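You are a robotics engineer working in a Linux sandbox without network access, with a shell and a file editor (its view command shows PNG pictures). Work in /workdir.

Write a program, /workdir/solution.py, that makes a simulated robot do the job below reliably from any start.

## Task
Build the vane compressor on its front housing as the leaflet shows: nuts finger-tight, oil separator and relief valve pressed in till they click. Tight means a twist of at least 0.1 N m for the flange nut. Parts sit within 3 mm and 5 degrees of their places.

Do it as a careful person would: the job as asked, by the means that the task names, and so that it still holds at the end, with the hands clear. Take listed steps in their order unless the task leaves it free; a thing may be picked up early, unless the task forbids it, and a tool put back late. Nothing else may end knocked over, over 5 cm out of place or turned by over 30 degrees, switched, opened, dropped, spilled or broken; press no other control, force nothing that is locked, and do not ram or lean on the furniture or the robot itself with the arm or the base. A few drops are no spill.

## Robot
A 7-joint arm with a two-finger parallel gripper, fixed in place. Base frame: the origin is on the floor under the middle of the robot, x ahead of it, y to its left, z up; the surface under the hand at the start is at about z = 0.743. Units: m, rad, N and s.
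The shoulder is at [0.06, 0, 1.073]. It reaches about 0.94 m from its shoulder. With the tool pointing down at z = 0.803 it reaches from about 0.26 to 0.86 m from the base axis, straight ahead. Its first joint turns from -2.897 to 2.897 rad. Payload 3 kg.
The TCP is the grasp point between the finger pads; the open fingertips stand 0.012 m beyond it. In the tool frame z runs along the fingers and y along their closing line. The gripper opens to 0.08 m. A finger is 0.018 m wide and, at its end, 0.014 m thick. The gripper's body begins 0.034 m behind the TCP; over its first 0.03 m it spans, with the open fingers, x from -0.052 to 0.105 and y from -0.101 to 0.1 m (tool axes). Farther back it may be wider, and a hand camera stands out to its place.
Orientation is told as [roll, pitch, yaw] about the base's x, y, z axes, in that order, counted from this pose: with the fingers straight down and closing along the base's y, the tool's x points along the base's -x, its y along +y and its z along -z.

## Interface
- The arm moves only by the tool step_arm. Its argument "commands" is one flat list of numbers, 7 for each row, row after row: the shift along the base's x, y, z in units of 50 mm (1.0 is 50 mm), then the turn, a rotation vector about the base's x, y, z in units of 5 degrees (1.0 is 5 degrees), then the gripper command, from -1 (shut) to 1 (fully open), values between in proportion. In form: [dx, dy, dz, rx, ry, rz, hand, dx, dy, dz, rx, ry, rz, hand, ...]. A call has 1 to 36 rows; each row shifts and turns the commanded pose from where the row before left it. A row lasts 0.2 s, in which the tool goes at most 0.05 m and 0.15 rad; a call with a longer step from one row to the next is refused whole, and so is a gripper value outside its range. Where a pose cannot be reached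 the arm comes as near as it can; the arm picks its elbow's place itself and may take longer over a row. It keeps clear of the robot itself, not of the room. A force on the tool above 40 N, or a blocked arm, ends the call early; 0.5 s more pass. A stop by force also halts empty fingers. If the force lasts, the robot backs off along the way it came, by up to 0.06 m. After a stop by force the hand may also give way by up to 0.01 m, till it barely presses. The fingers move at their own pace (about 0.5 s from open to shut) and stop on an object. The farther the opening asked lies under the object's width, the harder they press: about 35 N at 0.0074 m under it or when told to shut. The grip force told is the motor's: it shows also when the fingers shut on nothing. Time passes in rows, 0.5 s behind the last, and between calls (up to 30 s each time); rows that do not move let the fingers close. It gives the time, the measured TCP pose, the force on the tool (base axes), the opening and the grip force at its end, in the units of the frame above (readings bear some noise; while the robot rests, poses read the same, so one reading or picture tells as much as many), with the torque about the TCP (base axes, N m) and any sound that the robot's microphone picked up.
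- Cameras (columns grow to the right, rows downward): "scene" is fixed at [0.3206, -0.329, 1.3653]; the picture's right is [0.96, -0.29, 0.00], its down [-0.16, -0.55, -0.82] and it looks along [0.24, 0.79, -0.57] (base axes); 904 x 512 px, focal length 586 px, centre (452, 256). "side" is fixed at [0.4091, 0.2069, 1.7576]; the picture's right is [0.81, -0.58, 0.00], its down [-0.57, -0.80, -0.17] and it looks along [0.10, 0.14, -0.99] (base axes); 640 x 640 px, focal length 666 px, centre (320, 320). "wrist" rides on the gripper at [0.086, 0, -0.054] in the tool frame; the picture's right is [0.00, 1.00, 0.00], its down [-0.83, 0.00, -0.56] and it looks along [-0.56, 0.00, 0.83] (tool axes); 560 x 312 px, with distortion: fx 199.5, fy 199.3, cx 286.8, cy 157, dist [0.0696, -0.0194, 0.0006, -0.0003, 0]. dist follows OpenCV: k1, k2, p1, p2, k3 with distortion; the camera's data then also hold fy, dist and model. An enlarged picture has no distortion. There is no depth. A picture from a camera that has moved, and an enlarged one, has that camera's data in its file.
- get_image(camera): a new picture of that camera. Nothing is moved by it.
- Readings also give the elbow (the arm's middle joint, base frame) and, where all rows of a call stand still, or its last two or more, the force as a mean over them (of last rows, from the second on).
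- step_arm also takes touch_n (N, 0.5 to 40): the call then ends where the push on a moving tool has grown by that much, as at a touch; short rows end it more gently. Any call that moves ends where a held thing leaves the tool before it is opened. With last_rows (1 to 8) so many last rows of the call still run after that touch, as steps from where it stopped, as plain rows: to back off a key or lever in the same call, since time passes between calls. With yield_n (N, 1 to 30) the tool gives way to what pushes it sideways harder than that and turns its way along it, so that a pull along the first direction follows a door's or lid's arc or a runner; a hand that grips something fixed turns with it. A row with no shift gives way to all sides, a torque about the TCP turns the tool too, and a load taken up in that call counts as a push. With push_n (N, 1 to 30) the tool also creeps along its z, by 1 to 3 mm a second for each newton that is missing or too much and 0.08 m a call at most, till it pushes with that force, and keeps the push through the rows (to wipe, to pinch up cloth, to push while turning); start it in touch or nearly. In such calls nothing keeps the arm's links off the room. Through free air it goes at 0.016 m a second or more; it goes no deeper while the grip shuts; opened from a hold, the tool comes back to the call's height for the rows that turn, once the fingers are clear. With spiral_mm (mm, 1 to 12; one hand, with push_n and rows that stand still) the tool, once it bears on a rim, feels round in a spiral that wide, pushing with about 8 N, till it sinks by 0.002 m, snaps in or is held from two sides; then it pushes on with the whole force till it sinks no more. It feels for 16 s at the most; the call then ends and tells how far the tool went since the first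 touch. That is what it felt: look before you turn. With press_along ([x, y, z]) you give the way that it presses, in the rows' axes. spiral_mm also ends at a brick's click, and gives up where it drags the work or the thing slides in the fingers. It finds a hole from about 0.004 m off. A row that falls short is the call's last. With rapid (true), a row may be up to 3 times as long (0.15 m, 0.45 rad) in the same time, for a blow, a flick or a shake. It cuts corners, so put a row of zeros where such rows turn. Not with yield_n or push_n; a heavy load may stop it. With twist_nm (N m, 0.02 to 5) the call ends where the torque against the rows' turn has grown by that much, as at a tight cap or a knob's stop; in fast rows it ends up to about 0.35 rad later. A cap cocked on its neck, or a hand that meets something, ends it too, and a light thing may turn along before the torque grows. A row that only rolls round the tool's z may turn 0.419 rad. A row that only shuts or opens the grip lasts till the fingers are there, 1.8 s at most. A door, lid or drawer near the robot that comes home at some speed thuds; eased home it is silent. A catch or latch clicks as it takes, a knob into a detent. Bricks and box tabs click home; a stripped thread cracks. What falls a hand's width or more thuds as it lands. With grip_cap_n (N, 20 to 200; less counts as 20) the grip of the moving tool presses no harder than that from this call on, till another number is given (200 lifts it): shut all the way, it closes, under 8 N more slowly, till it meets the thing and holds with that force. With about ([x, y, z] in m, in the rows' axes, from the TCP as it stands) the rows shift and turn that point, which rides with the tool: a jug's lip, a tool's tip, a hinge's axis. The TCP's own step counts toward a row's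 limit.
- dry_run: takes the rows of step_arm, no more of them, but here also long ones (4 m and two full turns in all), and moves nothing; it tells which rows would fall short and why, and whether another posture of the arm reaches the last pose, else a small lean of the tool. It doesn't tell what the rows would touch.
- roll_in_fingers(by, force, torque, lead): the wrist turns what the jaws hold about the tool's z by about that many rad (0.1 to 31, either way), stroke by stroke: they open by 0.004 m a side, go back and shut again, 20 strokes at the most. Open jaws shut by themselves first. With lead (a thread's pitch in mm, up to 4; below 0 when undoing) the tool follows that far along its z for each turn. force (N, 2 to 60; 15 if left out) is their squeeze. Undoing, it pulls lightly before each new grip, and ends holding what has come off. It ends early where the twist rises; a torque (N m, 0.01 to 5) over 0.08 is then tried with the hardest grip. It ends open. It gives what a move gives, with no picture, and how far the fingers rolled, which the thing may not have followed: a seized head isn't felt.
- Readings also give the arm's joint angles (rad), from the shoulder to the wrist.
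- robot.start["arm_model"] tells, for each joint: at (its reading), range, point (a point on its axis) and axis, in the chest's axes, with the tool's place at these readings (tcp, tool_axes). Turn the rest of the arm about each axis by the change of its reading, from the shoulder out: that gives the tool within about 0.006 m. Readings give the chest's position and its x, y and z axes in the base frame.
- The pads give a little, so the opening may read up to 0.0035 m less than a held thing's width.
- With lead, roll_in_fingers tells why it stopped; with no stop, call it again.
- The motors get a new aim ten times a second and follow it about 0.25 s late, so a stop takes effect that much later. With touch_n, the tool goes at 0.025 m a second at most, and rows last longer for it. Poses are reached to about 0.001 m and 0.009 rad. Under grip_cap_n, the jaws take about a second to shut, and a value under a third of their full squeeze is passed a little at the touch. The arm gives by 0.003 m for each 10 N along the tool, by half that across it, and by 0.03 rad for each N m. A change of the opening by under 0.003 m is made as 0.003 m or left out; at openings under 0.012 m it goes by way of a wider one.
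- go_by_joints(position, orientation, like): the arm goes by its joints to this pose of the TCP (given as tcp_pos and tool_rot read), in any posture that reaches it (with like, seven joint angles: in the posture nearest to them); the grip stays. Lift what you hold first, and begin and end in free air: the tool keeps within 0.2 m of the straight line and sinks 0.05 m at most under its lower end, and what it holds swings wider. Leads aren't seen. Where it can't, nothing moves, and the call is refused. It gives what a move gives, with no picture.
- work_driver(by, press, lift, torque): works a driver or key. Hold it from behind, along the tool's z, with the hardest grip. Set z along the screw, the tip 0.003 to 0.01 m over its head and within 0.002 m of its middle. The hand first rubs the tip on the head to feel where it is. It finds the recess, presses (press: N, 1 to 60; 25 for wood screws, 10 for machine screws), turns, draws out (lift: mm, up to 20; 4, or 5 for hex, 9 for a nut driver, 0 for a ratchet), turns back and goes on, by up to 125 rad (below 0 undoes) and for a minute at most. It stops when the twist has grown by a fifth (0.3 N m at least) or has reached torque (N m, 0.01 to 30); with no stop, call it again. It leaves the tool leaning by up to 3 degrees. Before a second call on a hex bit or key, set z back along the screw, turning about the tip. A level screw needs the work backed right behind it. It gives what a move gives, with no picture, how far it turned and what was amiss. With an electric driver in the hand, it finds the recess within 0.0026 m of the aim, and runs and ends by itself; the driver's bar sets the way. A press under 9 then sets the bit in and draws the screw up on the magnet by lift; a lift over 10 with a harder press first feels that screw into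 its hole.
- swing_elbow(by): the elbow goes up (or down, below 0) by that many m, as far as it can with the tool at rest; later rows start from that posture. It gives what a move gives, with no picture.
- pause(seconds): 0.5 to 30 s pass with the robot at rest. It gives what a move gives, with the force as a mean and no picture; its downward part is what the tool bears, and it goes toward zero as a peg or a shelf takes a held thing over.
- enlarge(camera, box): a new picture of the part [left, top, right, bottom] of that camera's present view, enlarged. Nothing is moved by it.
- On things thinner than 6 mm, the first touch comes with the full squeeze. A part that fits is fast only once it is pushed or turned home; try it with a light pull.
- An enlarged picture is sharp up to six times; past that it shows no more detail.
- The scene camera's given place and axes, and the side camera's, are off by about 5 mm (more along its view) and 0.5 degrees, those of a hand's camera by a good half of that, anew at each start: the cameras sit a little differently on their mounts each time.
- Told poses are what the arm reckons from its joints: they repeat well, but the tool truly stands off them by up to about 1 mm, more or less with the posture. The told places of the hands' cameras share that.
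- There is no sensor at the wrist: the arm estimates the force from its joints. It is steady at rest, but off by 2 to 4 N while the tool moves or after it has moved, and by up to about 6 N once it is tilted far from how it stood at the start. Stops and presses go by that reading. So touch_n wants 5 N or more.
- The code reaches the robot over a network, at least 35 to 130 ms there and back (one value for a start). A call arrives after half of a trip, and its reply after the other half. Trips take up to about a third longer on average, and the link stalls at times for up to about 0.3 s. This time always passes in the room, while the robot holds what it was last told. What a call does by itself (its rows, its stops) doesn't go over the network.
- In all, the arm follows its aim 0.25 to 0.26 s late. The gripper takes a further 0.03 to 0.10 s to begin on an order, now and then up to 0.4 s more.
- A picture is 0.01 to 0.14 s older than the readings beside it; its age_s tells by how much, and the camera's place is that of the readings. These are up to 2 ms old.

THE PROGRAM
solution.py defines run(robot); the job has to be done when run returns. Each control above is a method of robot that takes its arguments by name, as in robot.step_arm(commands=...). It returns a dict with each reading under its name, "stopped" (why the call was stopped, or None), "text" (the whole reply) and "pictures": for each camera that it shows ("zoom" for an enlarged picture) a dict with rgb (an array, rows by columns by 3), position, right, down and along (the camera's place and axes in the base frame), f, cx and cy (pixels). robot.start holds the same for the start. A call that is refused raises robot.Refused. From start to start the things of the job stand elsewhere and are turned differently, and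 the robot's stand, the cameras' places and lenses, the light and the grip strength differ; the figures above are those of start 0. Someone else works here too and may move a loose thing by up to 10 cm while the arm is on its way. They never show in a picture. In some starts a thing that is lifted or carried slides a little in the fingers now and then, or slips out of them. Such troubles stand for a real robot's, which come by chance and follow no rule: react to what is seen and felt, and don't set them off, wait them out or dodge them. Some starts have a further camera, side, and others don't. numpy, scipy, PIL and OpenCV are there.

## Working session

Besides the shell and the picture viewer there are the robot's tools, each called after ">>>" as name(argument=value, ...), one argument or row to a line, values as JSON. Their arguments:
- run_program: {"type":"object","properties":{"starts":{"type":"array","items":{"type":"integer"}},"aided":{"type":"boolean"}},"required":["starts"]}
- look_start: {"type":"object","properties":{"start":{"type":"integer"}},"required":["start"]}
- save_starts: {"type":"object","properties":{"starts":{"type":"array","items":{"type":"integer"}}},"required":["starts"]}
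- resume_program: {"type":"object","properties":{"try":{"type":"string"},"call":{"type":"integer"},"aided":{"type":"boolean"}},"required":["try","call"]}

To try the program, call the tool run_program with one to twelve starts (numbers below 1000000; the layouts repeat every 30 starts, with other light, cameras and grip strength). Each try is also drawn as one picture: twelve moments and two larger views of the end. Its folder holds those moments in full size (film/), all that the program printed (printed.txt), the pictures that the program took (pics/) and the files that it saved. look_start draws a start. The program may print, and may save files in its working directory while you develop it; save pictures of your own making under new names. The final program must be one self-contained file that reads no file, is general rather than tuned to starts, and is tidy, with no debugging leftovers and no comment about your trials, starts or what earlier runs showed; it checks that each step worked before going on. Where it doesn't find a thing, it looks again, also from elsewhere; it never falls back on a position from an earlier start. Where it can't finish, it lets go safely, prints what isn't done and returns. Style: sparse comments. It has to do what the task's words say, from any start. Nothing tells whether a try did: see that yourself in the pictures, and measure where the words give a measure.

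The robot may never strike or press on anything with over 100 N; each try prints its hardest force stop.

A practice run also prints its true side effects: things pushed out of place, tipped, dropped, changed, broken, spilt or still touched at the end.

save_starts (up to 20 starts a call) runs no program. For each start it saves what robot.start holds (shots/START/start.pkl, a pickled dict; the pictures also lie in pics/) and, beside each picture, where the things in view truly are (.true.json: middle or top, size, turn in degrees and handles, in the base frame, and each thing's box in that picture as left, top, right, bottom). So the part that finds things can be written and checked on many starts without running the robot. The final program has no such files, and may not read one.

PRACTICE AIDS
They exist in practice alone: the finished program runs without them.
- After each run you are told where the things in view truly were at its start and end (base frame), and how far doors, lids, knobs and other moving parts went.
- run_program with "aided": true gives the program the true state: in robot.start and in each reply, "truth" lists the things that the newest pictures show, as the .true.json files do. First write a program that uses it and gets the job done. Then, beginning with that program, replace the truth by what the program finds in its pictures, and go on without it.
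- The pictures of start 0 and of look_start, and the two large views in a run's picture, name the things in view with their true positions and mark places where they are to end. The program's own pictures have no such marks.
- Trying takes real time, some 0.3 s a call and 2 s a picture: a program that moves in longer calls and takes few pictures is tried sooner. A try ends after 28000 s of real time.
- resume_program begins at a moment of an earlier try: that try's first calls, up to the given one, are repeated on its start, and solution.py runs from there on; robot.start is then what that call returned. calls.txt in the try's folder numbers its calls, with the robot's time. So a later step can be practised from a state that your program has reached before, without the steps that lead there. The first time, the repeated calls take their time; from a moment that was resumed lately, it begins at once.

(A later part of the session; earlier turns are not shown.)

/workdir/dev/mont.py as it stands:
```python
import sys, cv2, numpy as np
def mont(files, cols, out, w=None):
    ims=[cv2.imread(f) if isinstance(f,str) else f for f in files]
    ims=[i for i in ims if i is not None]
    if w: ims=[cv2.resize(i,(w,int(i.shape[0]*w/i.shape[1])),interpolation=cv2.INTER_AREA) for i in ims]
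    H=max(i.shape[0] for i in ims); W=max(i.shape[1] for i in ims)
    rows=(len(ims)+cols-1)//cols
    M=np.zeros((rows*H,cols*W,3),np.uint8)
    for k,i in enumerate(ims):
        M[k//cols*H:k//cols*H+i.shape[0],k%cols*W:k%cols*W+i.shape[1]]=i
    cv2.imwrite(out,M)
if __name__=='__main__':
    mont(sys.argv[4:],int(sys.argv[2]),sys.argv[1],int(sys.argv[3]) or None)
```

View /tmp/m3.png

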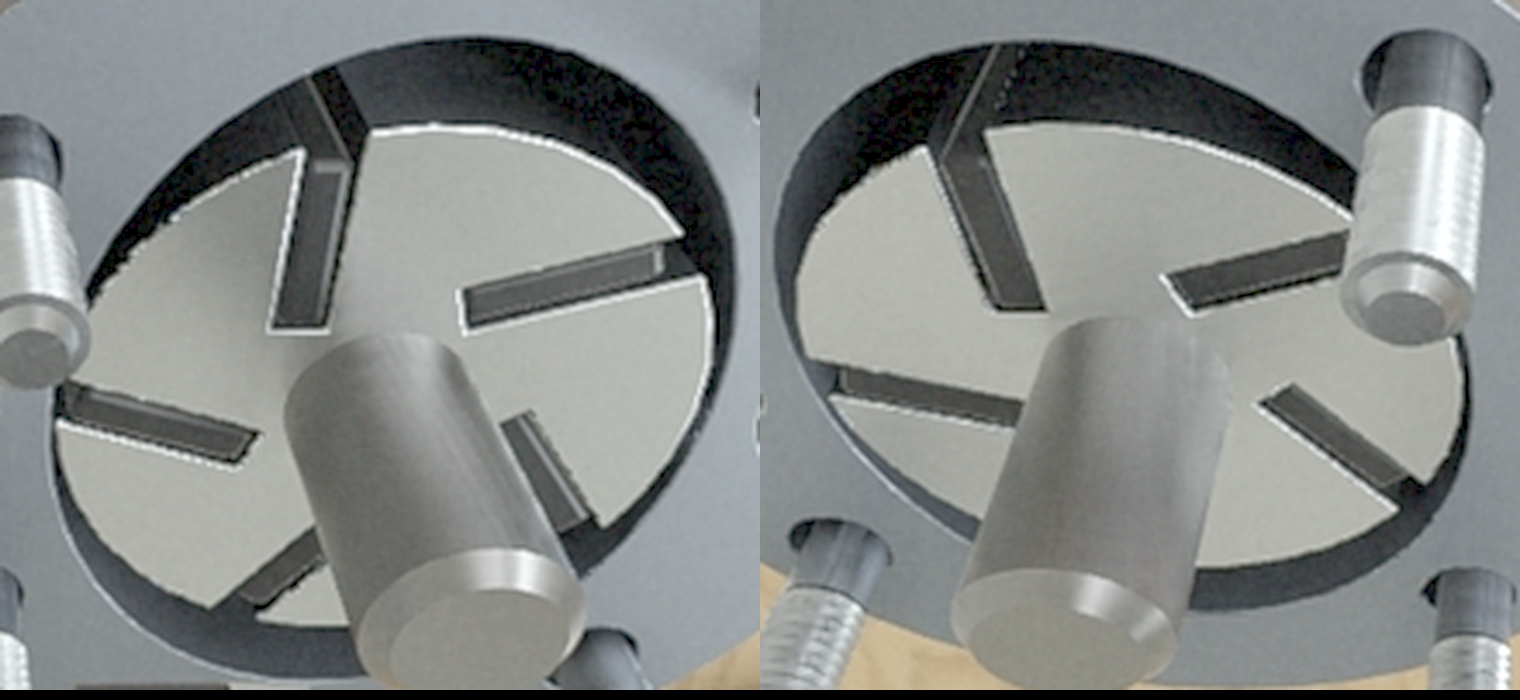

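>>> run_program(
  starts=[1279,1312,1353,1389],
)

```text
start 1279: the program ran to its end; ended at 1261 s after 743 calls; force stops 0; side effects: none; picture: runs/064_start1279/film.png
truly, at the start (base frame, m): needle bearing middle [0.27, 0.611, 0.741], turned 27.0 degrees; needle bearing middle [0.371, 0.72, 0.741], turned 77.0 degrees; oval cylinder middle [0.173, 0.652, 0.753], turned -120.0 degrees; slotted rotor middle [0.486, 0.528, 0.785], turned 129.0 degrees; vane middle [0.483, 0.44, 0.758], turned 64.0 degrees; vane middle [0.507, 0.428, 0.758], turned 64.0 degrees; vane middle [0.53, 0.417, 0.758], turned 64.0 degrees; vane middle [0.554, 0.406, 0.758], turned 64.0 degrees; vane middle [0.577, 0.395, 0.758], turned 64.0 degrees; valve sleeve middle [0.29, 0.378, 0.753], turned -108.0 degrees; valve sleeve middle [0.496, 0.364, 0.753], turned -131.0 degrees; end plate middle [0.281, 0.744, 0.746], turned -43.0 degrees; flange nut middle [0.317, 0.43, 0.742], turned -94.0 degrees; flange nut middle [0.254, 0.558, 0.742], turned -17.0 degrees; flange nut middle [0.291, 0.498, 0.742], turned -34.0 degrees; flange nut middle [0.393, 0.459, 0.742], turned 146.0 degrees
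truly, at the end (base frame, m): needle bearing middle [0.388, 0.582, 0.853], turned 29.0 degrees; needle bearing middle [0.388, 0.583, 0.787], turned -97.0 degrees; oval cylinder middle [0.388, 0.582, 0.815], turned -34.0 degrees; slotted rotor middle [0.388, 0.582, 0.809], turned 111.0 degrees; vane middle [0.406, 0.58, 0.815], turned -31.0 degrees; vane middle [0.392, 0.565, 0.815], turned -105.0 degrees; vane middle [0.372, 0.573, 0.815], turned -176.0 degrees; vane middle [0.375, 0.595, 0.815], turned 112.0 degrees; vane middle [0.396, 0.599, 0.815], turned 40.0 degrees; valve sleeve middle [0.365, 0.549, 0.815], turned -99.0 degrees; valve sleeve middle [0.41, 0.615, 0.815], turned -161.0 degrees; end plate middle [0.388, 0.582, 0.848], turned -34.0 degrees; flange nut middle [0.347, 0.578, 0.858], turned -106.0 degrees; flange nut middle [0.426, 0.597, 0.858], turned 13.0 degrees; flange nut middle [0.399, 0.543, 0.858], turned -45.0 degrees; flange nut middle [0.387, 0.623, 0.858], turned 133.0 degrees
the relief valve is not on its seat
The compressor is built.

start 1312: the program ran to its end; ended at 1210 s after 700 calls; force stops 0; side effects: none; picture: runs/064_start1312/film.png
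truly, at the start (base frame, m): needle bearing middle [0.538, -0.307, 0.752], turned 159.0 degrees; needle bearing middle [0.431, -0.139, 0.752], turned 164.0 degrees; oval cylinder middle [0.596, -0.23, 0.764], turned 119.0 degrees; slotted rotor middle [0.189, -0.609, 0.796], turned -138.0 degrees; vane middle [0.373, -0.515, 0.769], turned -35.0 degrees; vane middle [0.358, -0.536, 0.769], turned -35.0 degrees; vane middle [0.343, -0.557, 0.769], turned -35.0 degrees; vane middle [0.328, -0.579, 0.769], turned -35.0 degrees; vane middle [0.313, -0.6, 0.769], turned -35.0 degrees; valve sleeve middle [0.34, -0.447, 0.764], turned -42.0 degrees; valve sleeve middle [0.51, -0.27, 0.764], turned 6.0 degrees; end plate middle [0.671, -0.381, 0.757], turned 94.0 degrees; flange nut middle [0.551, -0.352, 0.753], turned -128.0 degrees; flange nut middle [0.47, -0.308, 0.753], turned -109.0 degrees; flange nut middle [0.357, -0.376, 0.753], turned -143.0 degrees; flange nut middle [0.377, -0.413, 0.753], turned -101.0 degrees
truly, at the end (base frame, m): needle bearing middle [0.502, -0.448, 0.798], turned -160.0 degrees; needle bearing middle [0.502, -0.448, 0.865], turned 157.0 degrees; oval cylinder middle [0.502, -0.448, 0.826], turned -133.0 degrees; slotted rotor middle [0.502, -0.448, 0.82], turned -131.0 degrees; vane middle [0.517, -0.458, 0.826], turned -59.0 degrees; vane middle [0.497, -0.466, 0.826], turned -130.0 degrees; vane middle [0.483, -0.449, 0.826], turned 157.0 degrees; vane middle [0.495, -0.431, 0.826], turned 85.0 degrees; vane middle [0.515, -0.436, 0.826], turned 13.0 degrees; valve sleeve middle [0.531, -0.475, 0.826], turned -61.0 degrees; valve sleeve middle [0.473, -0.42, 0.826], turned 5.0 degrees; end plate middle [0.502, -0.448, 0.859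], turned -134.0 degrees; flange nut middle [0.511, -0.488, 0.869], turned -27.0 degrees; flange nut middle [0.543, -0.453, 0.869], turned -87.0 degrees; flange nut middle [0.504, -0.407, 0.869], turned -146.0 degrees; flange nut middle [0.461, -0.453, 0.869], turned -86.0 degrees
the relief valve slipped out of the fingers
The compressor is built.

start 1353: the program ran to its end; ended at 1380 s after 858 calls; force stops 0; side effects: none; picture: runs/064_start1353/film.png
truly, at the start (base frame, m): needle bearing middle [0.229, 0.768, 0.748], turned -158.0 degrees; needle bearing middle [0.298, 0.801, 0.748], turned -61.0 degrees; oval cylinder middle [0.287, 0.478, 0.76], turned 24.0 degrees; slotted rotor middle [0.591, 0.602, 0.792], turned 34.0 degrees; vane middle [0.548, 0.438, 0.765], turned 49.0 degrees; vane middle [0.568, 0.421, 0.765], turned 49.0 degrees; vane middle [0.588, 0.404, 0.765], turned 49.0 degrees; vane middle [0.607, 0.387, 0.765], turned 49.0 degrees; vane middle [0.627, 0.37, 0.765], turned 49.0 degrees; valve sleeve middle [0.425, 0.412, 0.76], turned 112.0 degrees; valve sleeve middle [0.729, 0.377, 0.76], turned -80.0 degrees; end plate middle [0.391, 0.744, 0.753], turned -49.0 degrees; flange nut middle [0.362, 0.653, 0.749], turned -122.0 degrees; flange nut middle [0.356, 0.578, 0.749], turned -36.0 degrees; flange nut middle [0.427, 0.489, 0.749], turned -23.0 degrees; flange nut middle [0.398, 0.546, 0.749], turned 39.0 degrees
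truly, at the end (base frame, m): needle bearing middle [0.497, 0.616, 0.794], turned 113.0 degrees; needle bearing middle [0.496, 0.616, 0.86], turned -68.0 degrees; oval cylinder middle [0.496, 0.615, 0.822], turned -41.0 degrees; slotted rotor middle [0.497, 0.616, 0.816], turned 32.0 degrees; vane middle [0.506, 0.631, 0.822], turned 32.0 degrees; vane middle [0.514, 0.611, 0.822], turned -39.0 degrees; vane middle [0.498, 0.598, 0.822], turned -111.0 degrees; vane middle [0.48, 0.609, 0.822], turned 176.0 degrees; vane middle [0.485, 0.629, 0.822], turned 104.0 degrees; valve sleeve middle [0.522, 0.645, 0.822], turned -136.0 degrees; valve sleeve middle [0.47, 0.585, 0.822], turned 103.0 degrees; end plate middle [0.496, 0.615, 0.855], turned -40.0 degrees; flange nut middle [0.536, 0.626, 0.865], turned -116.0 degrees; flange nut middle [0.5, 0.656, 0.865], turned -12.0 degrees; flange nut middle [0.455, 0.616, 0.865], turned -54.0 degrees; flange nut middle [0.503, 0.575, 0.865], turned -174.0 degrees
the oval cylinder is no longer where it was
the arm fell short
the flange nut slipped out of the fingers
The compressor is built.

start 1389: the program ran to its end; ended at 1432 s after 842 calls; force stops 0; side effects: none; picture: runs/064_start1389/film.png
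truly, at the start (base frame, m): needle bearing middle [0.419, 0.677, 0.753], turned 134.0 degrees; needle bearing middle [0.558, 0.678, 0.753], turned 43.0 degrees; oval cylinder middle [0.407, 0.385, 0.765], turned 64.0 degrees; slotted rotor middle [0.597, 0.517, 0.797], turned 70.0 degrees; vane middle [0.561, 0.404, 0.77], turned 44.0 degrees; vane middle [0.579, 0.386, 0.77], turned 44.0 degrees; vane middle [0.597, 0.367, 0.77], turned 44.0 degrees; vane middle [0.615, 0.348, 0.77], turned 44.0 degrees; vane middle [0.633, 0.329, 0.77], turned 44.0 degrees; valve sleeve middle [0.612, 0.22, 0.765], turned 145.0 degrees; valve sleeve middle [0.684, 0.565, 0.765], turned 6.0 degrees; end plate middle [0.413, 0.803, 0.758], turned 158.0 degrees; flange nut middle [0.403, 0.578, 0.754], turned -61.0 degrees; flange nut middle [0.411, 0.511, 0.754], turned -61.0 degrees; flange nut middle [0.469, 0.486, 0.754], turned -38.0 degrees; flange nut middle [0.506, 0.455, 0.754], turned 13.0 degrees
truly, at the end (base frame, m): needle bearing middle [0.525, 0.574, 0.799], turned -106.0 degrees; needle bearing middle [0.524, 0.575, 0.865], turned 36.0 degrees; oval cylinder middle [0.524, 0.574, 0.827], turned -45.0 degrees; slotted rotor middle [0.524, 0.575, 0.821], turned 104.0 degrees; vane middle [0.542, 0.57, 0.827], turned -40.0 degrees; vane middle [0.534, 0.59, 0.827], turned 32.0 degrees; vane middle [0.526, 0.556, 0.827], turned -112.0 degrees; vane middle [0.508, 0.567, 0.827], turned 176.0 degrees; vane middle [0.513, 0.588, 0.827], turned 104.0 degrees; valve sleeve middle [0.552, 0.603, 0.827], turned 114.0 degrees; valve sleeve middle [0.496, 0.546, 0.827], turned 114.0 degrees; end plate middle [0.524, 0.574, 0.86], turned -45.0 degrees; flange nut middle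 [0.484, 0.577, 0.87], turned 2.0 degrees; flange nut middle [0.528, 0.533, 0.87], turned -58.0 degrees; flange nut middle [0.565, 0.582, 0.87], turned 1.0 degrees; flange nut middle [0.531, 0.614, 0.87], turned 1.0 degrees
the needle bearing lay where the fingers cannot take it
the vane slipped out of the fingers
the flange nut is no longer where it was
the relief valve is not on its seat
The compressor is built.
```

```bash
cd /workdir/dev; PYTHONPATH=.:$PYTHONPATH python3 mont.py /tmp/m2.png 2 800 $(for r in 064_start1279 064_start1312 064_start1353 064_start1389; do ls ../runs/$r/pics/*.png | sort -t/ -k5 -n | tail -1; done)
```

```text
(no output)
```

View /tmp/m2.png

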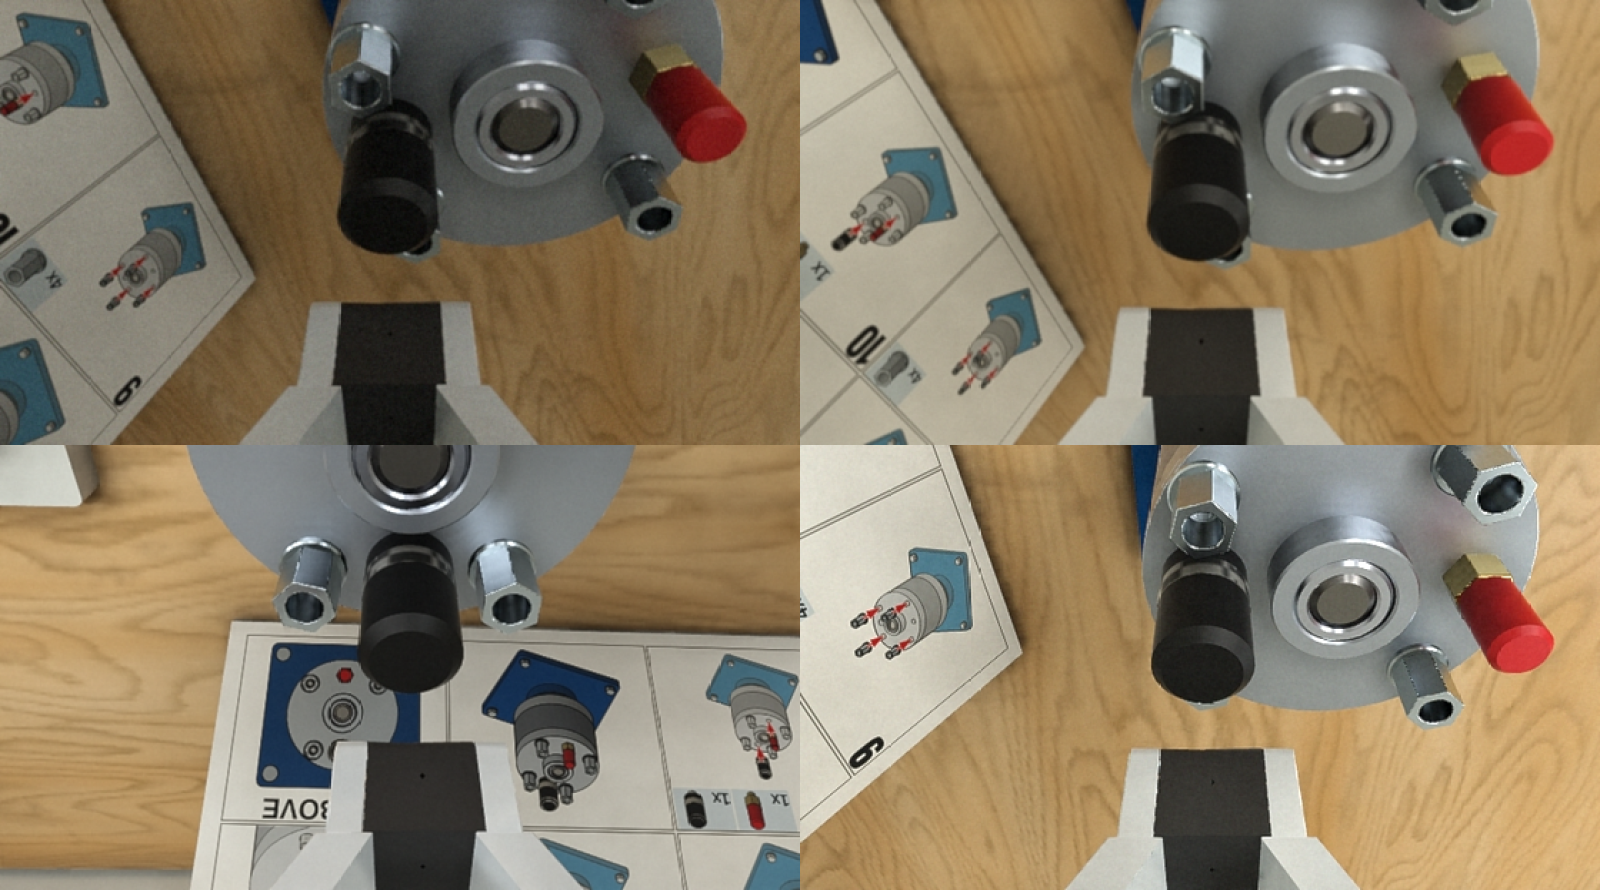

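```bash
cd /workdir; for r in runs/063_* runs/064_*; do echo == $r; grep -i -n "click\|thud\|crack" $r/calls.txt | cut -c1-200; done; grep -n "not on its seat" solution.py; tail -5 runs/064_start1353/calls.txt | cut -c1-250
```

```text
== runs/063_start1154
== runs/063_start1185
== runs/063_start1216
== runs/063_start1247
== runs/064_start1279
== runs/064_start1312
== runs/064_start1353
== runs/064_start1389
2217:        raise Slipped(f'the {shape.name} is not on its seat')
854 1371.7 s step_arm
855 1373.2 s step_arm
856 1373.3 s enlarge
857 1375.0 s step_arm
858 1379.5 s step_arm
```

View /workdir/runs/064_start1353/film.png

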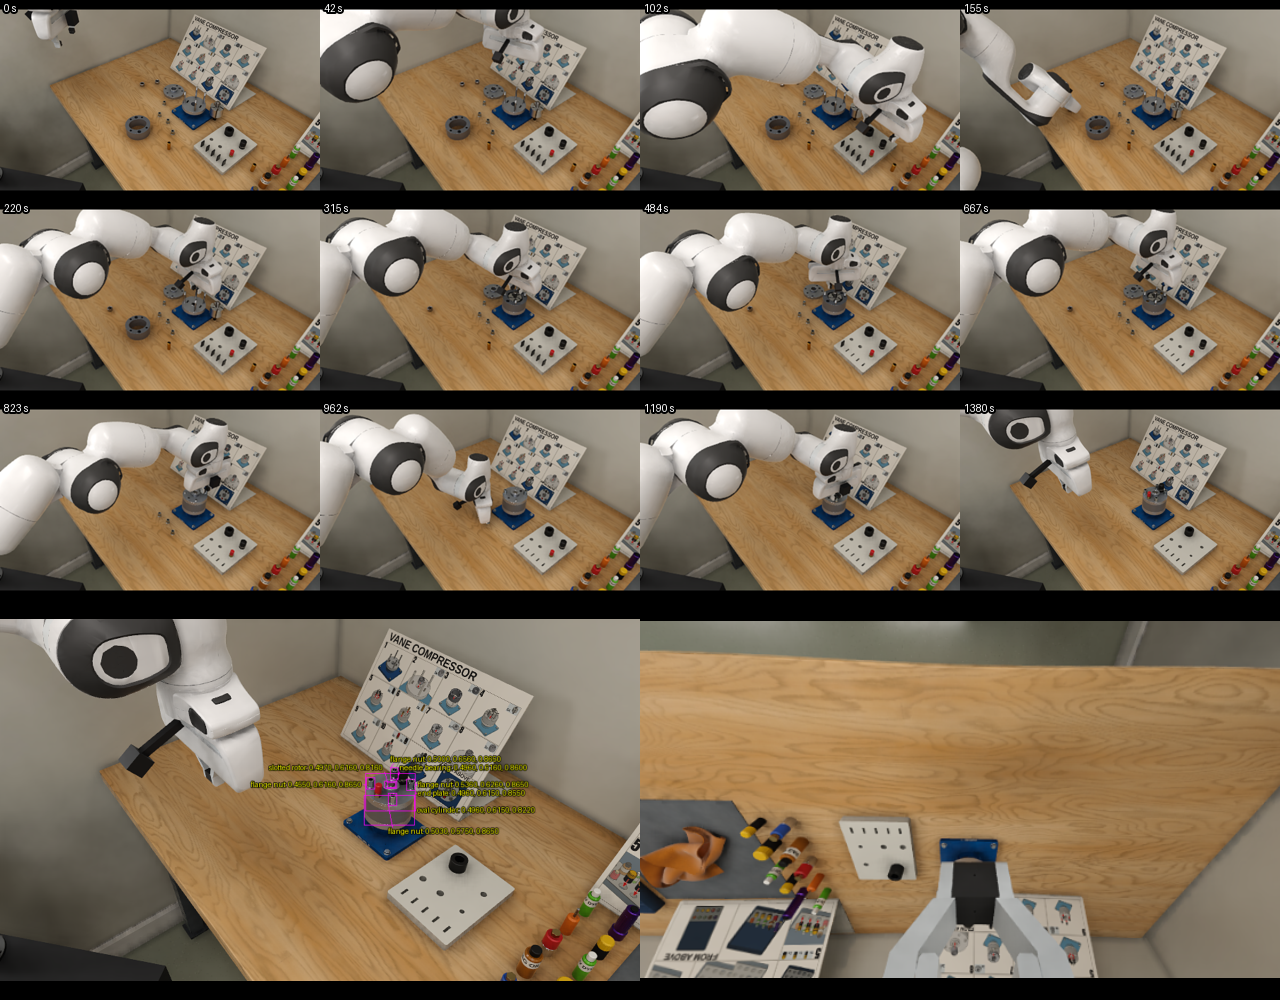

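```bash
cd /workdir; sed -n 2135,2254p solution.py; for r in 063_start1216 064_start1279 064_start1389; do echo $r; ls runs/$r/pics/*.png | sort -t/ -k4 -n | tail -14 | xargs -n1 basename | tr '\n' ' '; echo; done
```

```text
                arm.grip(0)
                if abs(arm.gap - 15.5) < 1.5:
                    with suppress(Blocked):
                        arm.roll(angle, 0)
                    for thing in (rotor, *vanes):
                        thing.pose = about(axis, between(tool, arm.pose) * EZ) @ thing.pose
            self.let_go(28)
        raise Unfinished('the rotor does not turn')

    def run_down(self, nut, seat, free_turn):
        """Turns the gripped nut, at last in short steps, till it resists so that its corners pry the jaws apart.

        That takes the full squeeze times the width of a flat, over 0.2 N m.
        """
        arm = self.arm
        flats = np.clip(arm.gap, 11.5, 12.5)
        for _ in range(60):
            room = posture(arm.aim)[2] - STROKE_END
            if room < 0.25:
                give = arm.pose[2, 3] - arm.aim[2, 3]
                if give > 1:
                    arm.nudge(give * EZ)
                arm.roll(-STROKE, 20, turning_height(seat, free_turn) - arm.aim[2, 3])
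                room += STROKE
            angle = np.clip(free_turn, 0.25, room)
            free_turn -= angle
            arm.roll(angle, 0)
            if abs(arm.gap - flats) > 0.7:
                nut.slack = arm.gap < flats
                return

    def tighten(self, nut, seat, height):
        arm, free_turn = self.arm, (height - 1) * FREE_THREAD / seat.mouth
        point = [*nut.pose[:2, 3], turning_height(seat, free_turn)]
        tools = [tool_pose(point, heading(nut.pose[:3, 0]) + k * 60 * DEG) for k in range(6)]
        tool = min(tools, key=lambda t: abs(posture(t)[2] - 0.3))
        arm.travel(shift(z=height + 12) @ tool, 20)
        with suppress(Blocked):
            arm.move(tool, 5, touch_n=8)
            arm.grip(0)
            self.run_down(nut, seat, free_turn)
        self.let_go(20)

    def finish(self, part, seat):
        """Sees the part home on its seat; False if it will not go."""
        # A black vane in its black slot is easier to feel than to see.
        height = FLUSH if part.shape is VANE else self.gauge(part, seat)
        for _ in range(3):
            if height < FLUSH and not part.slack:
                break
            if part.shape is NUT:
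                self.tighten(part, seat, height)
                height = self.gauge(part, seat)
            else:
                height = self.press_home(part, seat)
                part.slack = part.shape in SNAP_FITS and not self.arm.clicks and height > 0.7
                self.gauge(part, seat, height)
        return height < FLUSH and not part.slack

    def gauge(self, part, seat, felt=None):
        """Looks for the part on its seat; returns how far it stands proud. If in doubt, it is felt for first."""
        shape, screens = part.shape, self.bench.others(part)
        top = apply(seat.pose, EZ * shape.high[2])
        for view in itertools.islice(self.survey.watch(top, max(shape.radius, 45), [part]), 3):
            drift = self.drift(seat.guide, view, seat.pose, part)
            home = shift(*drift) @ seat.pose
            starts = [home @ spin(a) for a in np.arange(0, 1.2, 0.2)] if shape.fold > 2 else [home]
            fits = [refine(shape, p, [view], screens=screens, spread=1) for p in starts]
            score, pose = best_of((match(shape, p, [view], screens) * (norm((p - home)[:2, 3]) < 2.6), p) for p in fits)
            rising, cocked = np.array([[1e-3, 1e-3, 5, 1e-5, 1e-5, 1], [1, 1, 1, 0.1, 0.1, 1]])
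            heights = np.arange(2.5, seat.mouth + 2, 3) if felt is None else [felt]
            fits = [refine(shape, shift(z=h) @ placed(pose, home[:3, 3]), [view], rising, screens=screens)
                    for h in heights if score < 0.6 and h > FLUSH]
            fits = [refine(shape, p, [view], slack, screens=screens, spread=spread)
                    for p in fits for slack, spread in ((RESTING, 0.5), (cocked, 1.5))]
            fits = [p for p in fits if p[2, 3] > home[2, 3] + FLUSH and norm((p - home)[:2, 3]) < 2.6]
            score, pose = best_of([(score, pose)] + [(match(shape, p, [view], screens) - 0.05, p) for p in fits])
            if score > (0.25 if shape is SLEEVE else 0.35):
                part.pose = nearest_twin(shape, shift(*-drift) @ pose, seat.pose)
                return pose[2, 3] - home[2, 3]
        if felt is None and shape is not NUT and (shape not in SNAP_FITS or self.arm.clicks):
            return seat.mouth
        raise Slipped(f'the {shape.name} is not on its seat')

    def press_home(self, part, seat):
        """Presses on the part with the fingertips; returns how far it still stands proud."""
        arm, shape = self.arm, part.shape
        gap = 16 if shape in (BEARING, PLATE) else 0
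        spots = {CYLINDER: [(42, 0), (-42, 0)], VANE: [(3, 0), (3, 3)]}.get(shape, [(0, 0)])
        tools = [(0, tool_pose(apply(seat.pose, [*spot, shape.high[2] + FINGERTIP + 1]), yaw))
                 for spot in spots for yaw in heading(seat.pose[:3, 0]) + np.arange(24) * 15 * DEG]
        tool = self.planner.easiest(tools, [(0, gap)], part)[1]
        if tool is None:
            raise Setback(f'the fingers cannot get at the top of the {shape.name}')
        arm.travel(shift(z=seat.mouth - seat.depth(part.pose) + 6) @ tool, gap)
        arm.move(tool, 5, touch_n=7)
        height = arm.pose[2, 3] - tool[2, 3] + 1
        if shape is BEARING or shape in SNAP_FITS:
            height = arm.press(PRESS_FORCE)[2, 3] - tool[2, 3] + 1
        elif height > FLUSH:
            height = arm.press(12)[2, 3] - tool[2, 3] + 1
        arm.nudge(25 * EZ, 10)
        return height

    def withdraw(self):
        if self.arm.held:
            self.set_down()
        self.arm.park()


def run(robot):
    builder = Builder(robot)
    try:
        builder.build()
    except (Setback, Unfinished, robot.Refused) as trouble:
        print(f'Stopped: {trouble}')
    with suppress(Setback, robot.Refused):
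        builder.withdraw()
    left = [step[0].name for step in STEPS[builder.done:]]
    print('Not fitted: ' + ', '.join(left) if left else 'The compressor is built.')
063_start1216
810_zoom.png 813_zoom.png 814_zoom.png 815_zoom.png 819_zoom.png 821_zoom.png 828_zoom.png 847_zoom.png 856_zoom.png 858_zoom.png 867_zoom.png 875_zoom.png 878_zoom.png 887_zoom.png 
064_start1279
691_zoom.png 695_zoom.png 704_zoom.png 715_zoom.png 717_zoom.png 719_zoom.png 724_zoom.png 733_zoom.png 753_zoom.png 763_zoom.png 765_zoom.png 773_zoom.png 786_zoom.png 797_zoom.png 
064_start1389
816_zoom.png 820_zoom.png 822_zoom.png 823_zoom.png 824_zoom.png 826_zoom.png 828_zoom.png 837_zoom.png 850_zoom.png 861_zoom.png 866_zoom.png 876_zoom.png 887_zoom.png 899_zoom.png 
```

```bash
cd /workdir/dev; PYTHONPATH=.:$PYTHONPATH python3 mont.py /tmp/m2.png 6 320 $(for r in 064_start1279 064_start1389; do ls ../runs/$r/pics/*.png | sort -t/ -k5 -n | tail -18; done); grep -n "def fit\b\|def insert\|def place\|def seat\|def build\|def mount" ../solution.py
```

```text
37:def placed(pose, point):
1548:    def placements(self, grasp):
1571:    def placements(self, grasp):
1772:    def build(self):
2038:        def fit(starts, slack):
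```

View /tmp/m2.png

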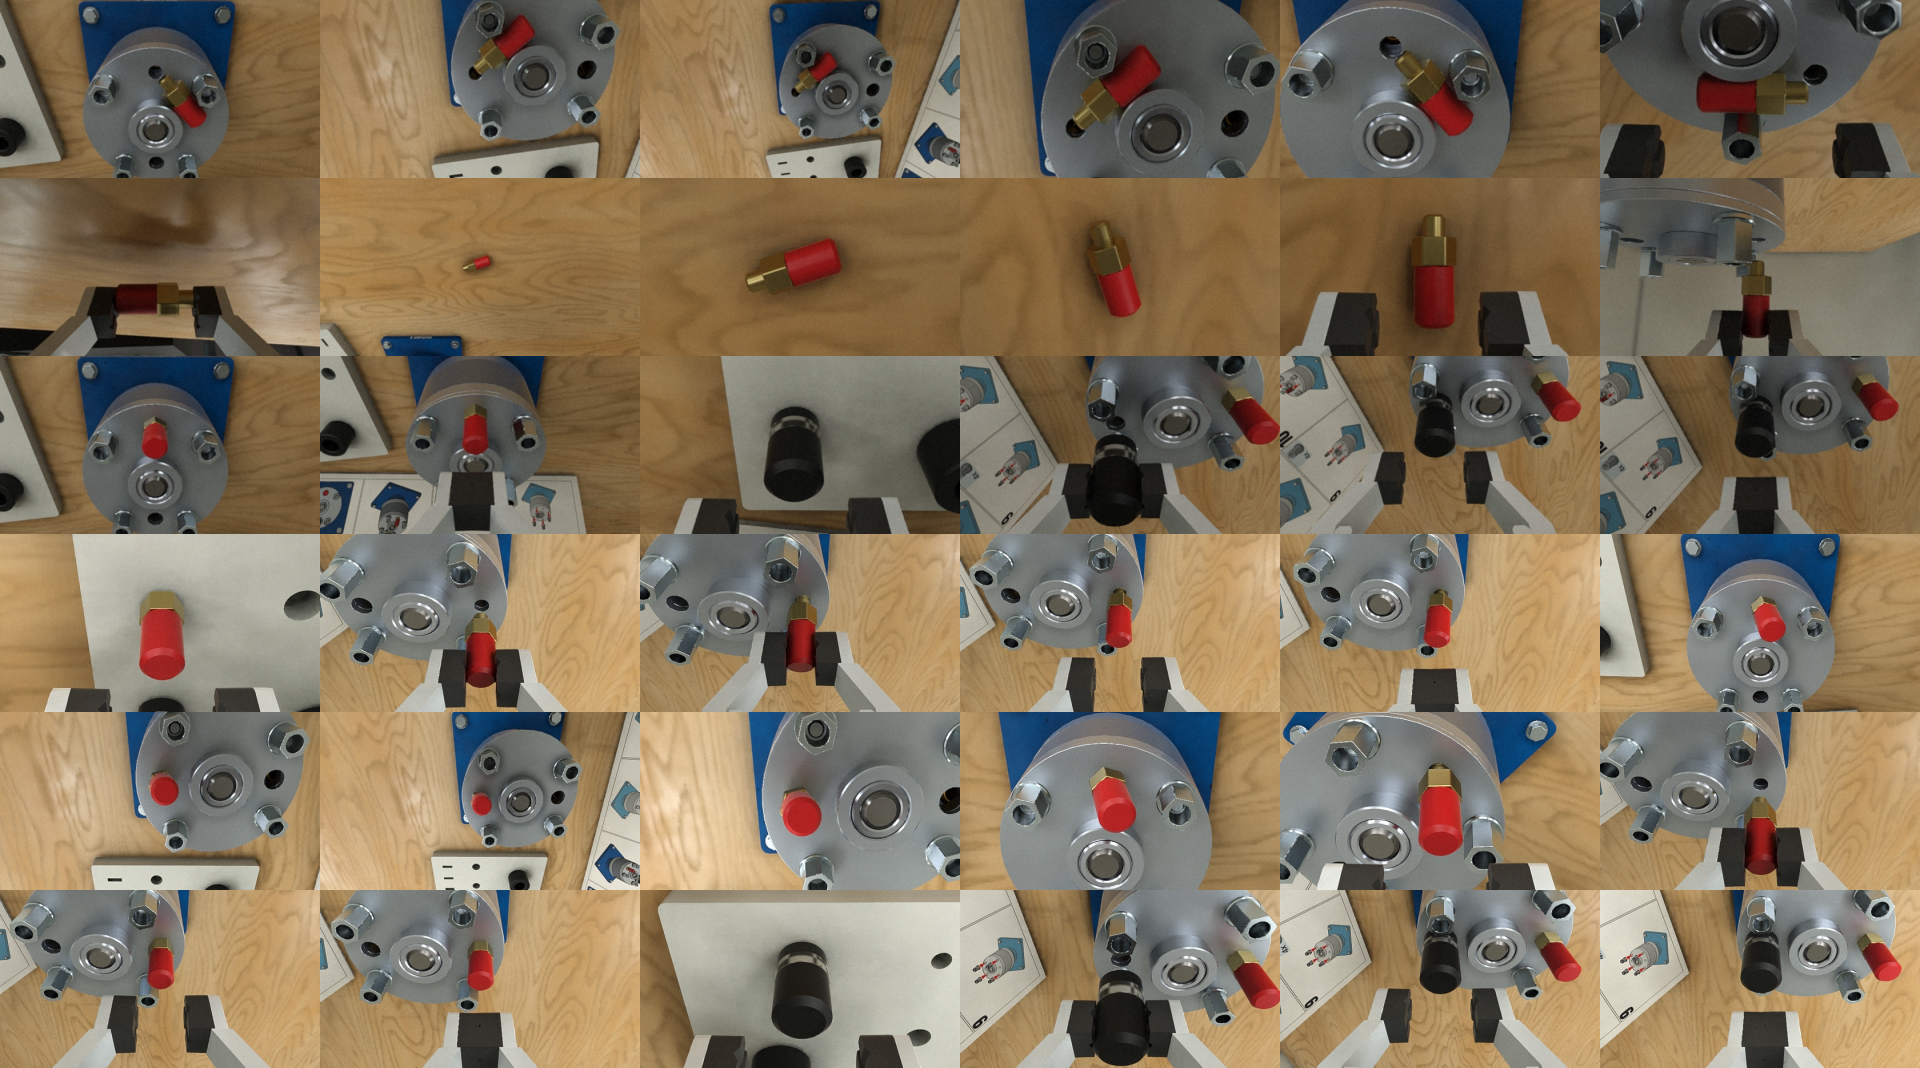

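```bash
cd /workdir; sed -n 1985,2125p solution.py
```

```text
                        with suppress(Blocked):
                            self.fasten(part, seat)
                    self.let_go(opening)
                    if isinstance(place, Spot):
                        self.detours += 1
                        self.miss(part, place.point)
                    elif place is not seat:
                        part.pose = place.pose
                    return part if place is seat else None
        self.set_down()
        return None

    def set_down(self):
        """Lowers the held part onto a free spot, however it sits in the fingers, and lets go."""
        arm, part = self.arm, self.arm.held
        spot = self.free_spot(part)
        with suppress(Setback):
            arm.travel(tool_pose(spot + 130 * EZ, heading(spot)))
        with suppress(Setback):
            arm.move(placed(arm.aim, [*arm.aim[:2, 3], spot[2]]), 4, touch_n=7)
        self.let_go(self.width + 10)
        self.miss(part, part.centre)

    def line_up(self, place):
        """Holds the part over a place and measures both; returns where to let it go and the opening for that."""
        arm, part = self.arm, self.arm.held
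        drift, measured = np.zeros(3), False
        for _ in range(4):
            _, tool, opening = self.planner.release_pose(part, arm.grasp, self.width, place)
            if tool is None:
                break
            goal = tool @ inv(arm.grasp)
            over = shift(z=place.depth(goal) + HOVER) @ tool
            if measured and norm(over[:3, 3] - arm.aim[:3, 3]) < 6 and norm(between(over, arm.aim)) < 0.07:
                return shift(*drift) @ goal, opening
            arm.travel(over)
            view = arm.look(apply(arm.load_pose, part.shape.middle) - 15 * EZ, max(part.shape.radius + 15, 45))
            if part.shape is not VANE:
                self.measure_grasp(view)
            measured = True
            if place.guide:
                drift = self.drift(place.guide, view, arm.load_pose, part)
        return None, None

    def measure_grasp(self, view):
        """Finds how the part sits in the fingers: as it was taken or slid down, else also shifted and turned."""
        arm, shape, pose = self.arm, self.arm.held.shape, self.arm.load_pose
        screens = self.bench.others(arm.held)
        frame = spin(heading(arm.pose[:3, 1]) - np.pi / 2)
        large = shape.size > 60
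        sliding = np.array([1e-3, 1, 5, 1e-5, 1e-5, 0.2 if large else 1e-5])
        free = sliding + [3, 0, 0, 0.1 * large, 0.2, 0]

        def fit(starts, slack):
            fits = [refine(shape, p, [view], slack, frame, screens) for p in starts]
            return best_of((evidence(shape, p, [view], screens)[0], p) for p in fits)

        score, seen = fit([shift(z=-z) @ pose for z in (0, 3.5, 7, 10.5)], sliding)
        slid = [shift(z=z) @ pose for z in range(-21, 22, 3)]
        swung = [about(apply(arm.pose, 5 * EZ), frame[:3, 1] * a * DEG) @ seen for a in np.arange(-45, 46, 7.5)]
        for starts in ([seen], slid + swung):
            other, turned = fit(starts, free)
            clear = other > score + 0.1 and (score < 0.5 or norm(between(seen, turned)) > 4 * DEG)
            if clear or large and len(starts) == 1:
                score, seen = other, turned
            if score > 0.5:
                break
        if score > 0.35:
            arm.grasp = inv(seen) @ arm.pose

    def drift(self, guide, view, pose, part):
        """How far the guide seems shifted in this view, with the part at this pose in front of it."""
        screens = self.bench.others(guide, part) + [(part.shape, pose)]
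        slack = RESTING if view.pose[2, 2] < -0.45 else SIDEWAYS * [1, 1, 1, 1, 1, 1e-5]
        seen = refine(guide.shape, guide.pose, [view], slack, spin(heading(view.pose[:3, 2])), screens)
        if guide.shape is ROTOR and match(ROTOR, seen, [view], screens) < 0.6:
            fits = [refine(ROTOR, guide.pose @ spin(a * DEG), [view], screens=screens) for a in range(-32, 33, 8)]
            seen = best_of((match(ROTOR, p, [view], screens), p) for p in fits)[1]
        drift = seen[:3, 3] - guide.pose[:3, 3]
        if norm(drift) > 3.5 or match(guide.shape, seen, [view], screens) < 0.3:
            return np.zeros(3)
        if guide.shape is ROTOR:
            guide.pose = placed(seen, guide.pose[:3, 3])
        return drift

    def lead_in(self, place, goal, attempt):
        """Lowers the part by feel; True once it is far enough in to be let go."""
        arm, shape = self.arm, self.arm.held.shape
        depth, tool = place.depth(goal), goal @ arm.grasp
        foot = apply(inv(tool), apply(goal, shape.middle) - EZ * shape.middle[2])
        if not arm.move(shift(z=depth + 3) @ tool, 5, touch_n=12):
            arm.settle(shift(z=depth + 3) @ tool, foot)
            heights = np.r_[np.arange(depth + 2, depth - 6, -1.2), np.arange(depth - 6, 0, -3)]
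            arm.follow([shift(z=h) @ tool for h in (*heights[heights > 0], 0, -0.7)], touch_n=8)
        enough = min(place.depths[-1], depth) - (2.5 if shape is NUT and attempt else 1)
        if place.depth(arm.load_pose) < enough and place.guide:
            arm.press(9)
        if shape in SNAP_FITS and place.guide:
            return self.snap_in(place, enough, attempt)
        if place.depth(arm.load_pose) < enough and attempt and place.guide:
            arm.feel_in()
        return place.depth(arm.load_pose) > enough

    def snap_in(self, seat, enough, attempt):
        """Presses the held part; True once it clicks or is seen to stand upright in its port, not on the rim."""
        arm = self.arm
        for feeling in (False, True):
            if feeling:
                arm.feel_in()
            if seat.depth(arm.load_pose) > enough:
                arm.press(22, seat.mouth)
                if arm.clicks:
                    return True
                self.measure_grasp(arm.look(apply(arm.load_pose, seat.shape.middle), 45))
                if tilt(arm.load_pose) < 10 * DEG and seat.depth(arm.load_pose) > 3 - 0.7 * attempt:
                    return True
        return False

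    def fasten(self, part, seat):
        if part.shape is BEARING:
            self.arm.press(10)
        elif part.shape is NUT:
            self.run_down(part, seat, FREE_THREAD)

    def let_go(self, opening):
        arm = self.arm
        if arm.held:
            arm.held.pose, arm.held = arm.load_pose, None
        for _ in range(3):
            with suppress(Blocked):
                arm.grip(opening)
                arm.nudge(30 * EZ, 10)
                return

    def index_rotor(self, rotor, vanes):
        """Turns the rotor on by one slot.

        The oval's narrow side pushes the newest vane right in, and the next slot comes clear of the studs.
        """
        arm, axis = self.arm, rotor.pose[:3, 3]
        goal = heading(self.survey.housing.pose[:3, 0]) - len(vanes) * SLOT_PITCH
```

```bash
cd /workdir/dev; cat piclist.py; cat resume.py; cat build.sh; for r in 063_start1216 064_start1279 064_start1389; do echo $r; ls ../runs/$r/pics/*.png | sort -t/ -k5 -n | tail -26 | xargs -n1 basename | tr '\n' ' '; echo; done
```

```text
import glob, sys, json
run, a, b = sys.argv[1], float(sys.argv[2]), float(sys.argv[3])
d = glob.glob(f'/workdir/runs/{run}*')[0]
calls=[l.split() for l in open(f'{d}/calls.txt')]
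enl=[c for c in calls if c[3] in('enlarge','get_image')]
pics=sorted(glob.glob(f'{d}/pics/*.png'), key=lambda p: int(p.split('/')[-1].split('_')[0]))
m={c[0]:p for c,p in zip(enl[::-1],pics[::-1])}
last=0; out=[]
for c in calls:
    t=float(c[1])
    if a<=t<=b: out.append(f"\n#{c[0]} t{t} PIC {m[c[0]].split('/')[-1][:-9]};" if c[0] in m else f"{'' if c[3]=='step_arm' else c[3]}{t-last:.1f}{' '.join(c[4:])}")
    last=t
print(' '.join(out))
import sys, glob, base64, zlib
run, done = sys.argv[1], int(sys.argv[2]); last = int(sys.argv[3]) if len(sys.argv) > 3 else 99
d = glob.glob(f'/workdir/runs/{run}*')[0]
blob = base64.b64encode(zlib.compress(open(f'{d}/ck{done:02d}.pkl', 'rb').read())).decode()
print([l for l in open(d + '/printed.txt') if l.strip().endswith(f'checkpoint {done}')])
open('/tmp/ov.py', 'w').write(f"""
import base64 as _b64, zlib as _z
_ck = _pickle.loads(_z.decompress(_b64.b64decode('{blob}')))
STEPS = STEPS[:{last}]
_build = Builder.build
def _resume(b):
    shapes = {{s.name: s for s in globals().values() if isinstance(s, Shape)}}
    for n, p, loose, sb in _ck['things']:
        t = Thing(shapes[n], np.array(p), loose); t.setbacks = sb; b.bench.things.append(t)
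        if t.shape is HOUSING: b.survey.housing = t
        if t.shape is TRAY: b.survey.tray = t
        if t.shape is LEAFLET: b.survey.leaflet = t
    b.bench.table, b.bench.clutter = _ck['table'], np.array(_ck['clutter'], float).reshape(-1, 3)
    c = b.arm.camera = Camera.__new__(Camera); c.mount, c.gain = np.array(_ck['mount']), np.array(_ck['gain'])
    b.arm.aim, b.arm.opening, b.done = np.array(_ck['aim']), _ck['opening'], _ck['done']
    note('resumed', (b.arm.pose - b.arm.aim)[:3, 3])
    b.survey.take_stock = lambda: None
    _build(b)
Builder.build = _resume
""")
#!/bin/bash
# build.sh [final | extra overlay files]
cd /workdir
if [ "$1" = final ]; then cat src/*.py | grep -v '#DBG$' > solution.py; else cat src/*.py dev/debug.py "$@" > solution.py; fi
python3 -m py_compile solution.py && wc -l solution.py
063_start1216
731_zoom.png 734_zoom.png 741_zoom.png 744_zoom.png 751_zoom.png 753_zoom.png 762_zoom.png 776_zoom.png 779_zoom.png 789_zoom.png 798_zoom.png 807_zoom.png 810_zoom.png 813_zoom.png 814_zoom.png 815_zoom.png 819_zoom.png 821_zoom.png 828_zoom.png 847_zoom.png 856_zoom.png 858_zoom.png 867_zoom.png 875_zoom.png 878_zoom.png 887_zoom.png 
064_start1279
632_zoom.png 635_zoom.png 642_zoom.png 644_zoom.png 652_zoom.png 669_zoom.png 672_zoom.png 682_zoom.png 685_zoom.png 687_zoom.png 688_zoom.png 689_zoom.png 691_zoom.png 695_zoom.png 704_zoom.png 715_zoom.png 717_zoom.png 719_zoom.png 724_zoom.png 733_zoom.png 753_zoom.png 763_zoom.png 765_zoom.png 773_zoom.png 786_zoom.png 797_zoom.png 
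064_start1389
736_zoom.png 744_zoom.png 748_zoom.png 755_zoom.png 758_zoom.png 766_zoom.png 770_zoom.png 778_zoom.png 780_zoom.png 787_zoom.png 802_zoom.png 805_zoom.png 816_zoom.png 820_zoom.png 822_zoom.png 823_zoom.png 824_zoom.png 826_zoom.png 828_zoom.png 837_zoom.png 850_zoom.png 861_zoom.png 866_zoom.png 876_zoom.png 887_zoom.png 899_zoom.png 
```

```bash
cd /workdir/dev; export PYTHONPATH=.:$PYTHONPATH; python3 mont.py /tmp/m2.png 4 480 $(for n in 669 672 682 685; do echo ../runs/064_start1279/pics/${n}_zoom.png; done) $(for n in 802 805 816 820; do echo ../runs/064_start1389/pics/${n}_zoom.png; done) $(for n in 776 779 789 798 807 810 813 814; do echo ../runs/063_start1216/pics/${n}_zoom.png; done); python3 piclist.py 064_start1279 1040 1110; echo; python3 piclist.py 064_start1389 1270 1340; grep -n "def press\b" -A32 ../solution.py; grep -n "def feel_in" -A14 ../solution.py
```

```text
6.1 
#592 t1042.3 PIC 644; 0.9 1.8 1.0 1.0 1.6 5.7 
#599 t1054.4 PIC 652; 1.2 1.0 1.0 1.0 1.5 1.2 1.2 1.2 1.2 1.2 1.2 1.2 1.2 1.2 1.2 1.4 
#616 t1073.6 PIC 669; 1.2 1.6 
#619 t1076.5 PIC 672; 2.0 1.5 1.2 1.2 1.2 1.2 1.2 1.6 1.6 
#629 t1089.3 PIC 682; 1.5 3.8 
#632 t1094.7 PIC 685; 4.1 
#634 t1098.9 PIC 687; 
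#635 t1099.3 PIC 688; 
#636 t1101.0 PIC 689; 5.0 
#638 t1106.1 PIC 691; dry_run3.1

5.8 
#730 t1270.8 PIC 787; 1.2 1.0 1.0 1.0 2.3 1.2 1.2 0.8 11.7 1.2 1.2 1.2 1.2 1.4 
#745 t1298.5 PIC 802; 2.5 1.6 
#748 t1302.7 PIC 805; 1.8 1.3 1.2 1.2 1.2 1.2 1.2 1.2 1.8 1.6 
#759 t1316.5 PIC 816; 1.6 3.8 
#762 t1322.0 PIC 820; 4.1 
#764 t1326.2 PIC 822; 
#765 t1326.6 PIC 823; 
#766 t1328.7 PIC 824; 4.9 
#768 t1333.9 PIC 826;
927:    def press(self, force, reach=45):
928-        """Pushes down, giving way sideways, till the tool rests under the force or after a click; returns its pose."""
929-        bias, top, clicks = self.force * [1, 1, 0], self.pose[2, 3], self.clicks
930-        reached, still = self.pose, False
931-        for _ in range(16):
932-            load = self.force - bias
933-            if still and (load[2] > force - 2 or self.clicks > clicks) or reached[2, 3] < top - reach:
934-                break
935-            down = np.clip((force - load[2]) / STIFFNESS, still, 5)
936-            step = np.append(np.clip(load[:2] * 0.12, -1, 1), -down)
937-            try:
938-                self.follow([shift(*step * share) @ self.aim for share in (0.35, 0.7, 1)])
939-            except Blocked:
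940-                return min(reached, self.pose, key=lambda p: p[2, 3])
941-            reached, still = self.pose, reached[2, 3] - self.pose[2, 3] < 0.2
942-        self.move(placed(self.aim, self.pose[:3, 3]), 6)
943-        return reached
944-
945-    def feel_in(self):
946-        with suppress(Blocked):
947-            self.follow([self.aim] * 2, push_n=8, spiral_mm=3, press_along=[0, 0, -1])
948-        self.aim = self.pose
949-
950-    def grip(self, opening):
951-        self.opening = opening
952-        self.follow([self.aim])
953-
954-    def roll(self, angle, opening, rise=0.0):
955-        """Sets the jaws, rises, then turns about the tool's own axis."""
956-        self.opening = opening
957-        turned = [shift(z=rise) @ self.aim @ spin(a) for a in np.linspace(0, angle, int(abs(angle) / 0.415) + 2)]
958-        self.follow([self.aim] + turned if rise else turned)
959-
945:    def feel_in(self):
946-        with suppress(Blocked):
947-            self.follow([self.aim] * 2, push_n=8, spiral_mm=3, press_along=[0, 0, -1])
948-        self.aim = self.pose
949-
950-    def grip(self, opening):
951-        self.opening = opening
952-        self.follow([self.aim])
953-
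954-    def roll(self, angle, opening, rise=0.0):
955-        """Sets the jaws, rises, then turns about the tool's own axis."""
956-        self.opening = opening
957-        turned = [shift(z=rise) @ self.aim @ spin(a) for a in np.linspace(0, angle, int(abs(angle) / 0.415) + 2)]
958-        self.follow([self.aim] + turned if rise else turned)
959-
```

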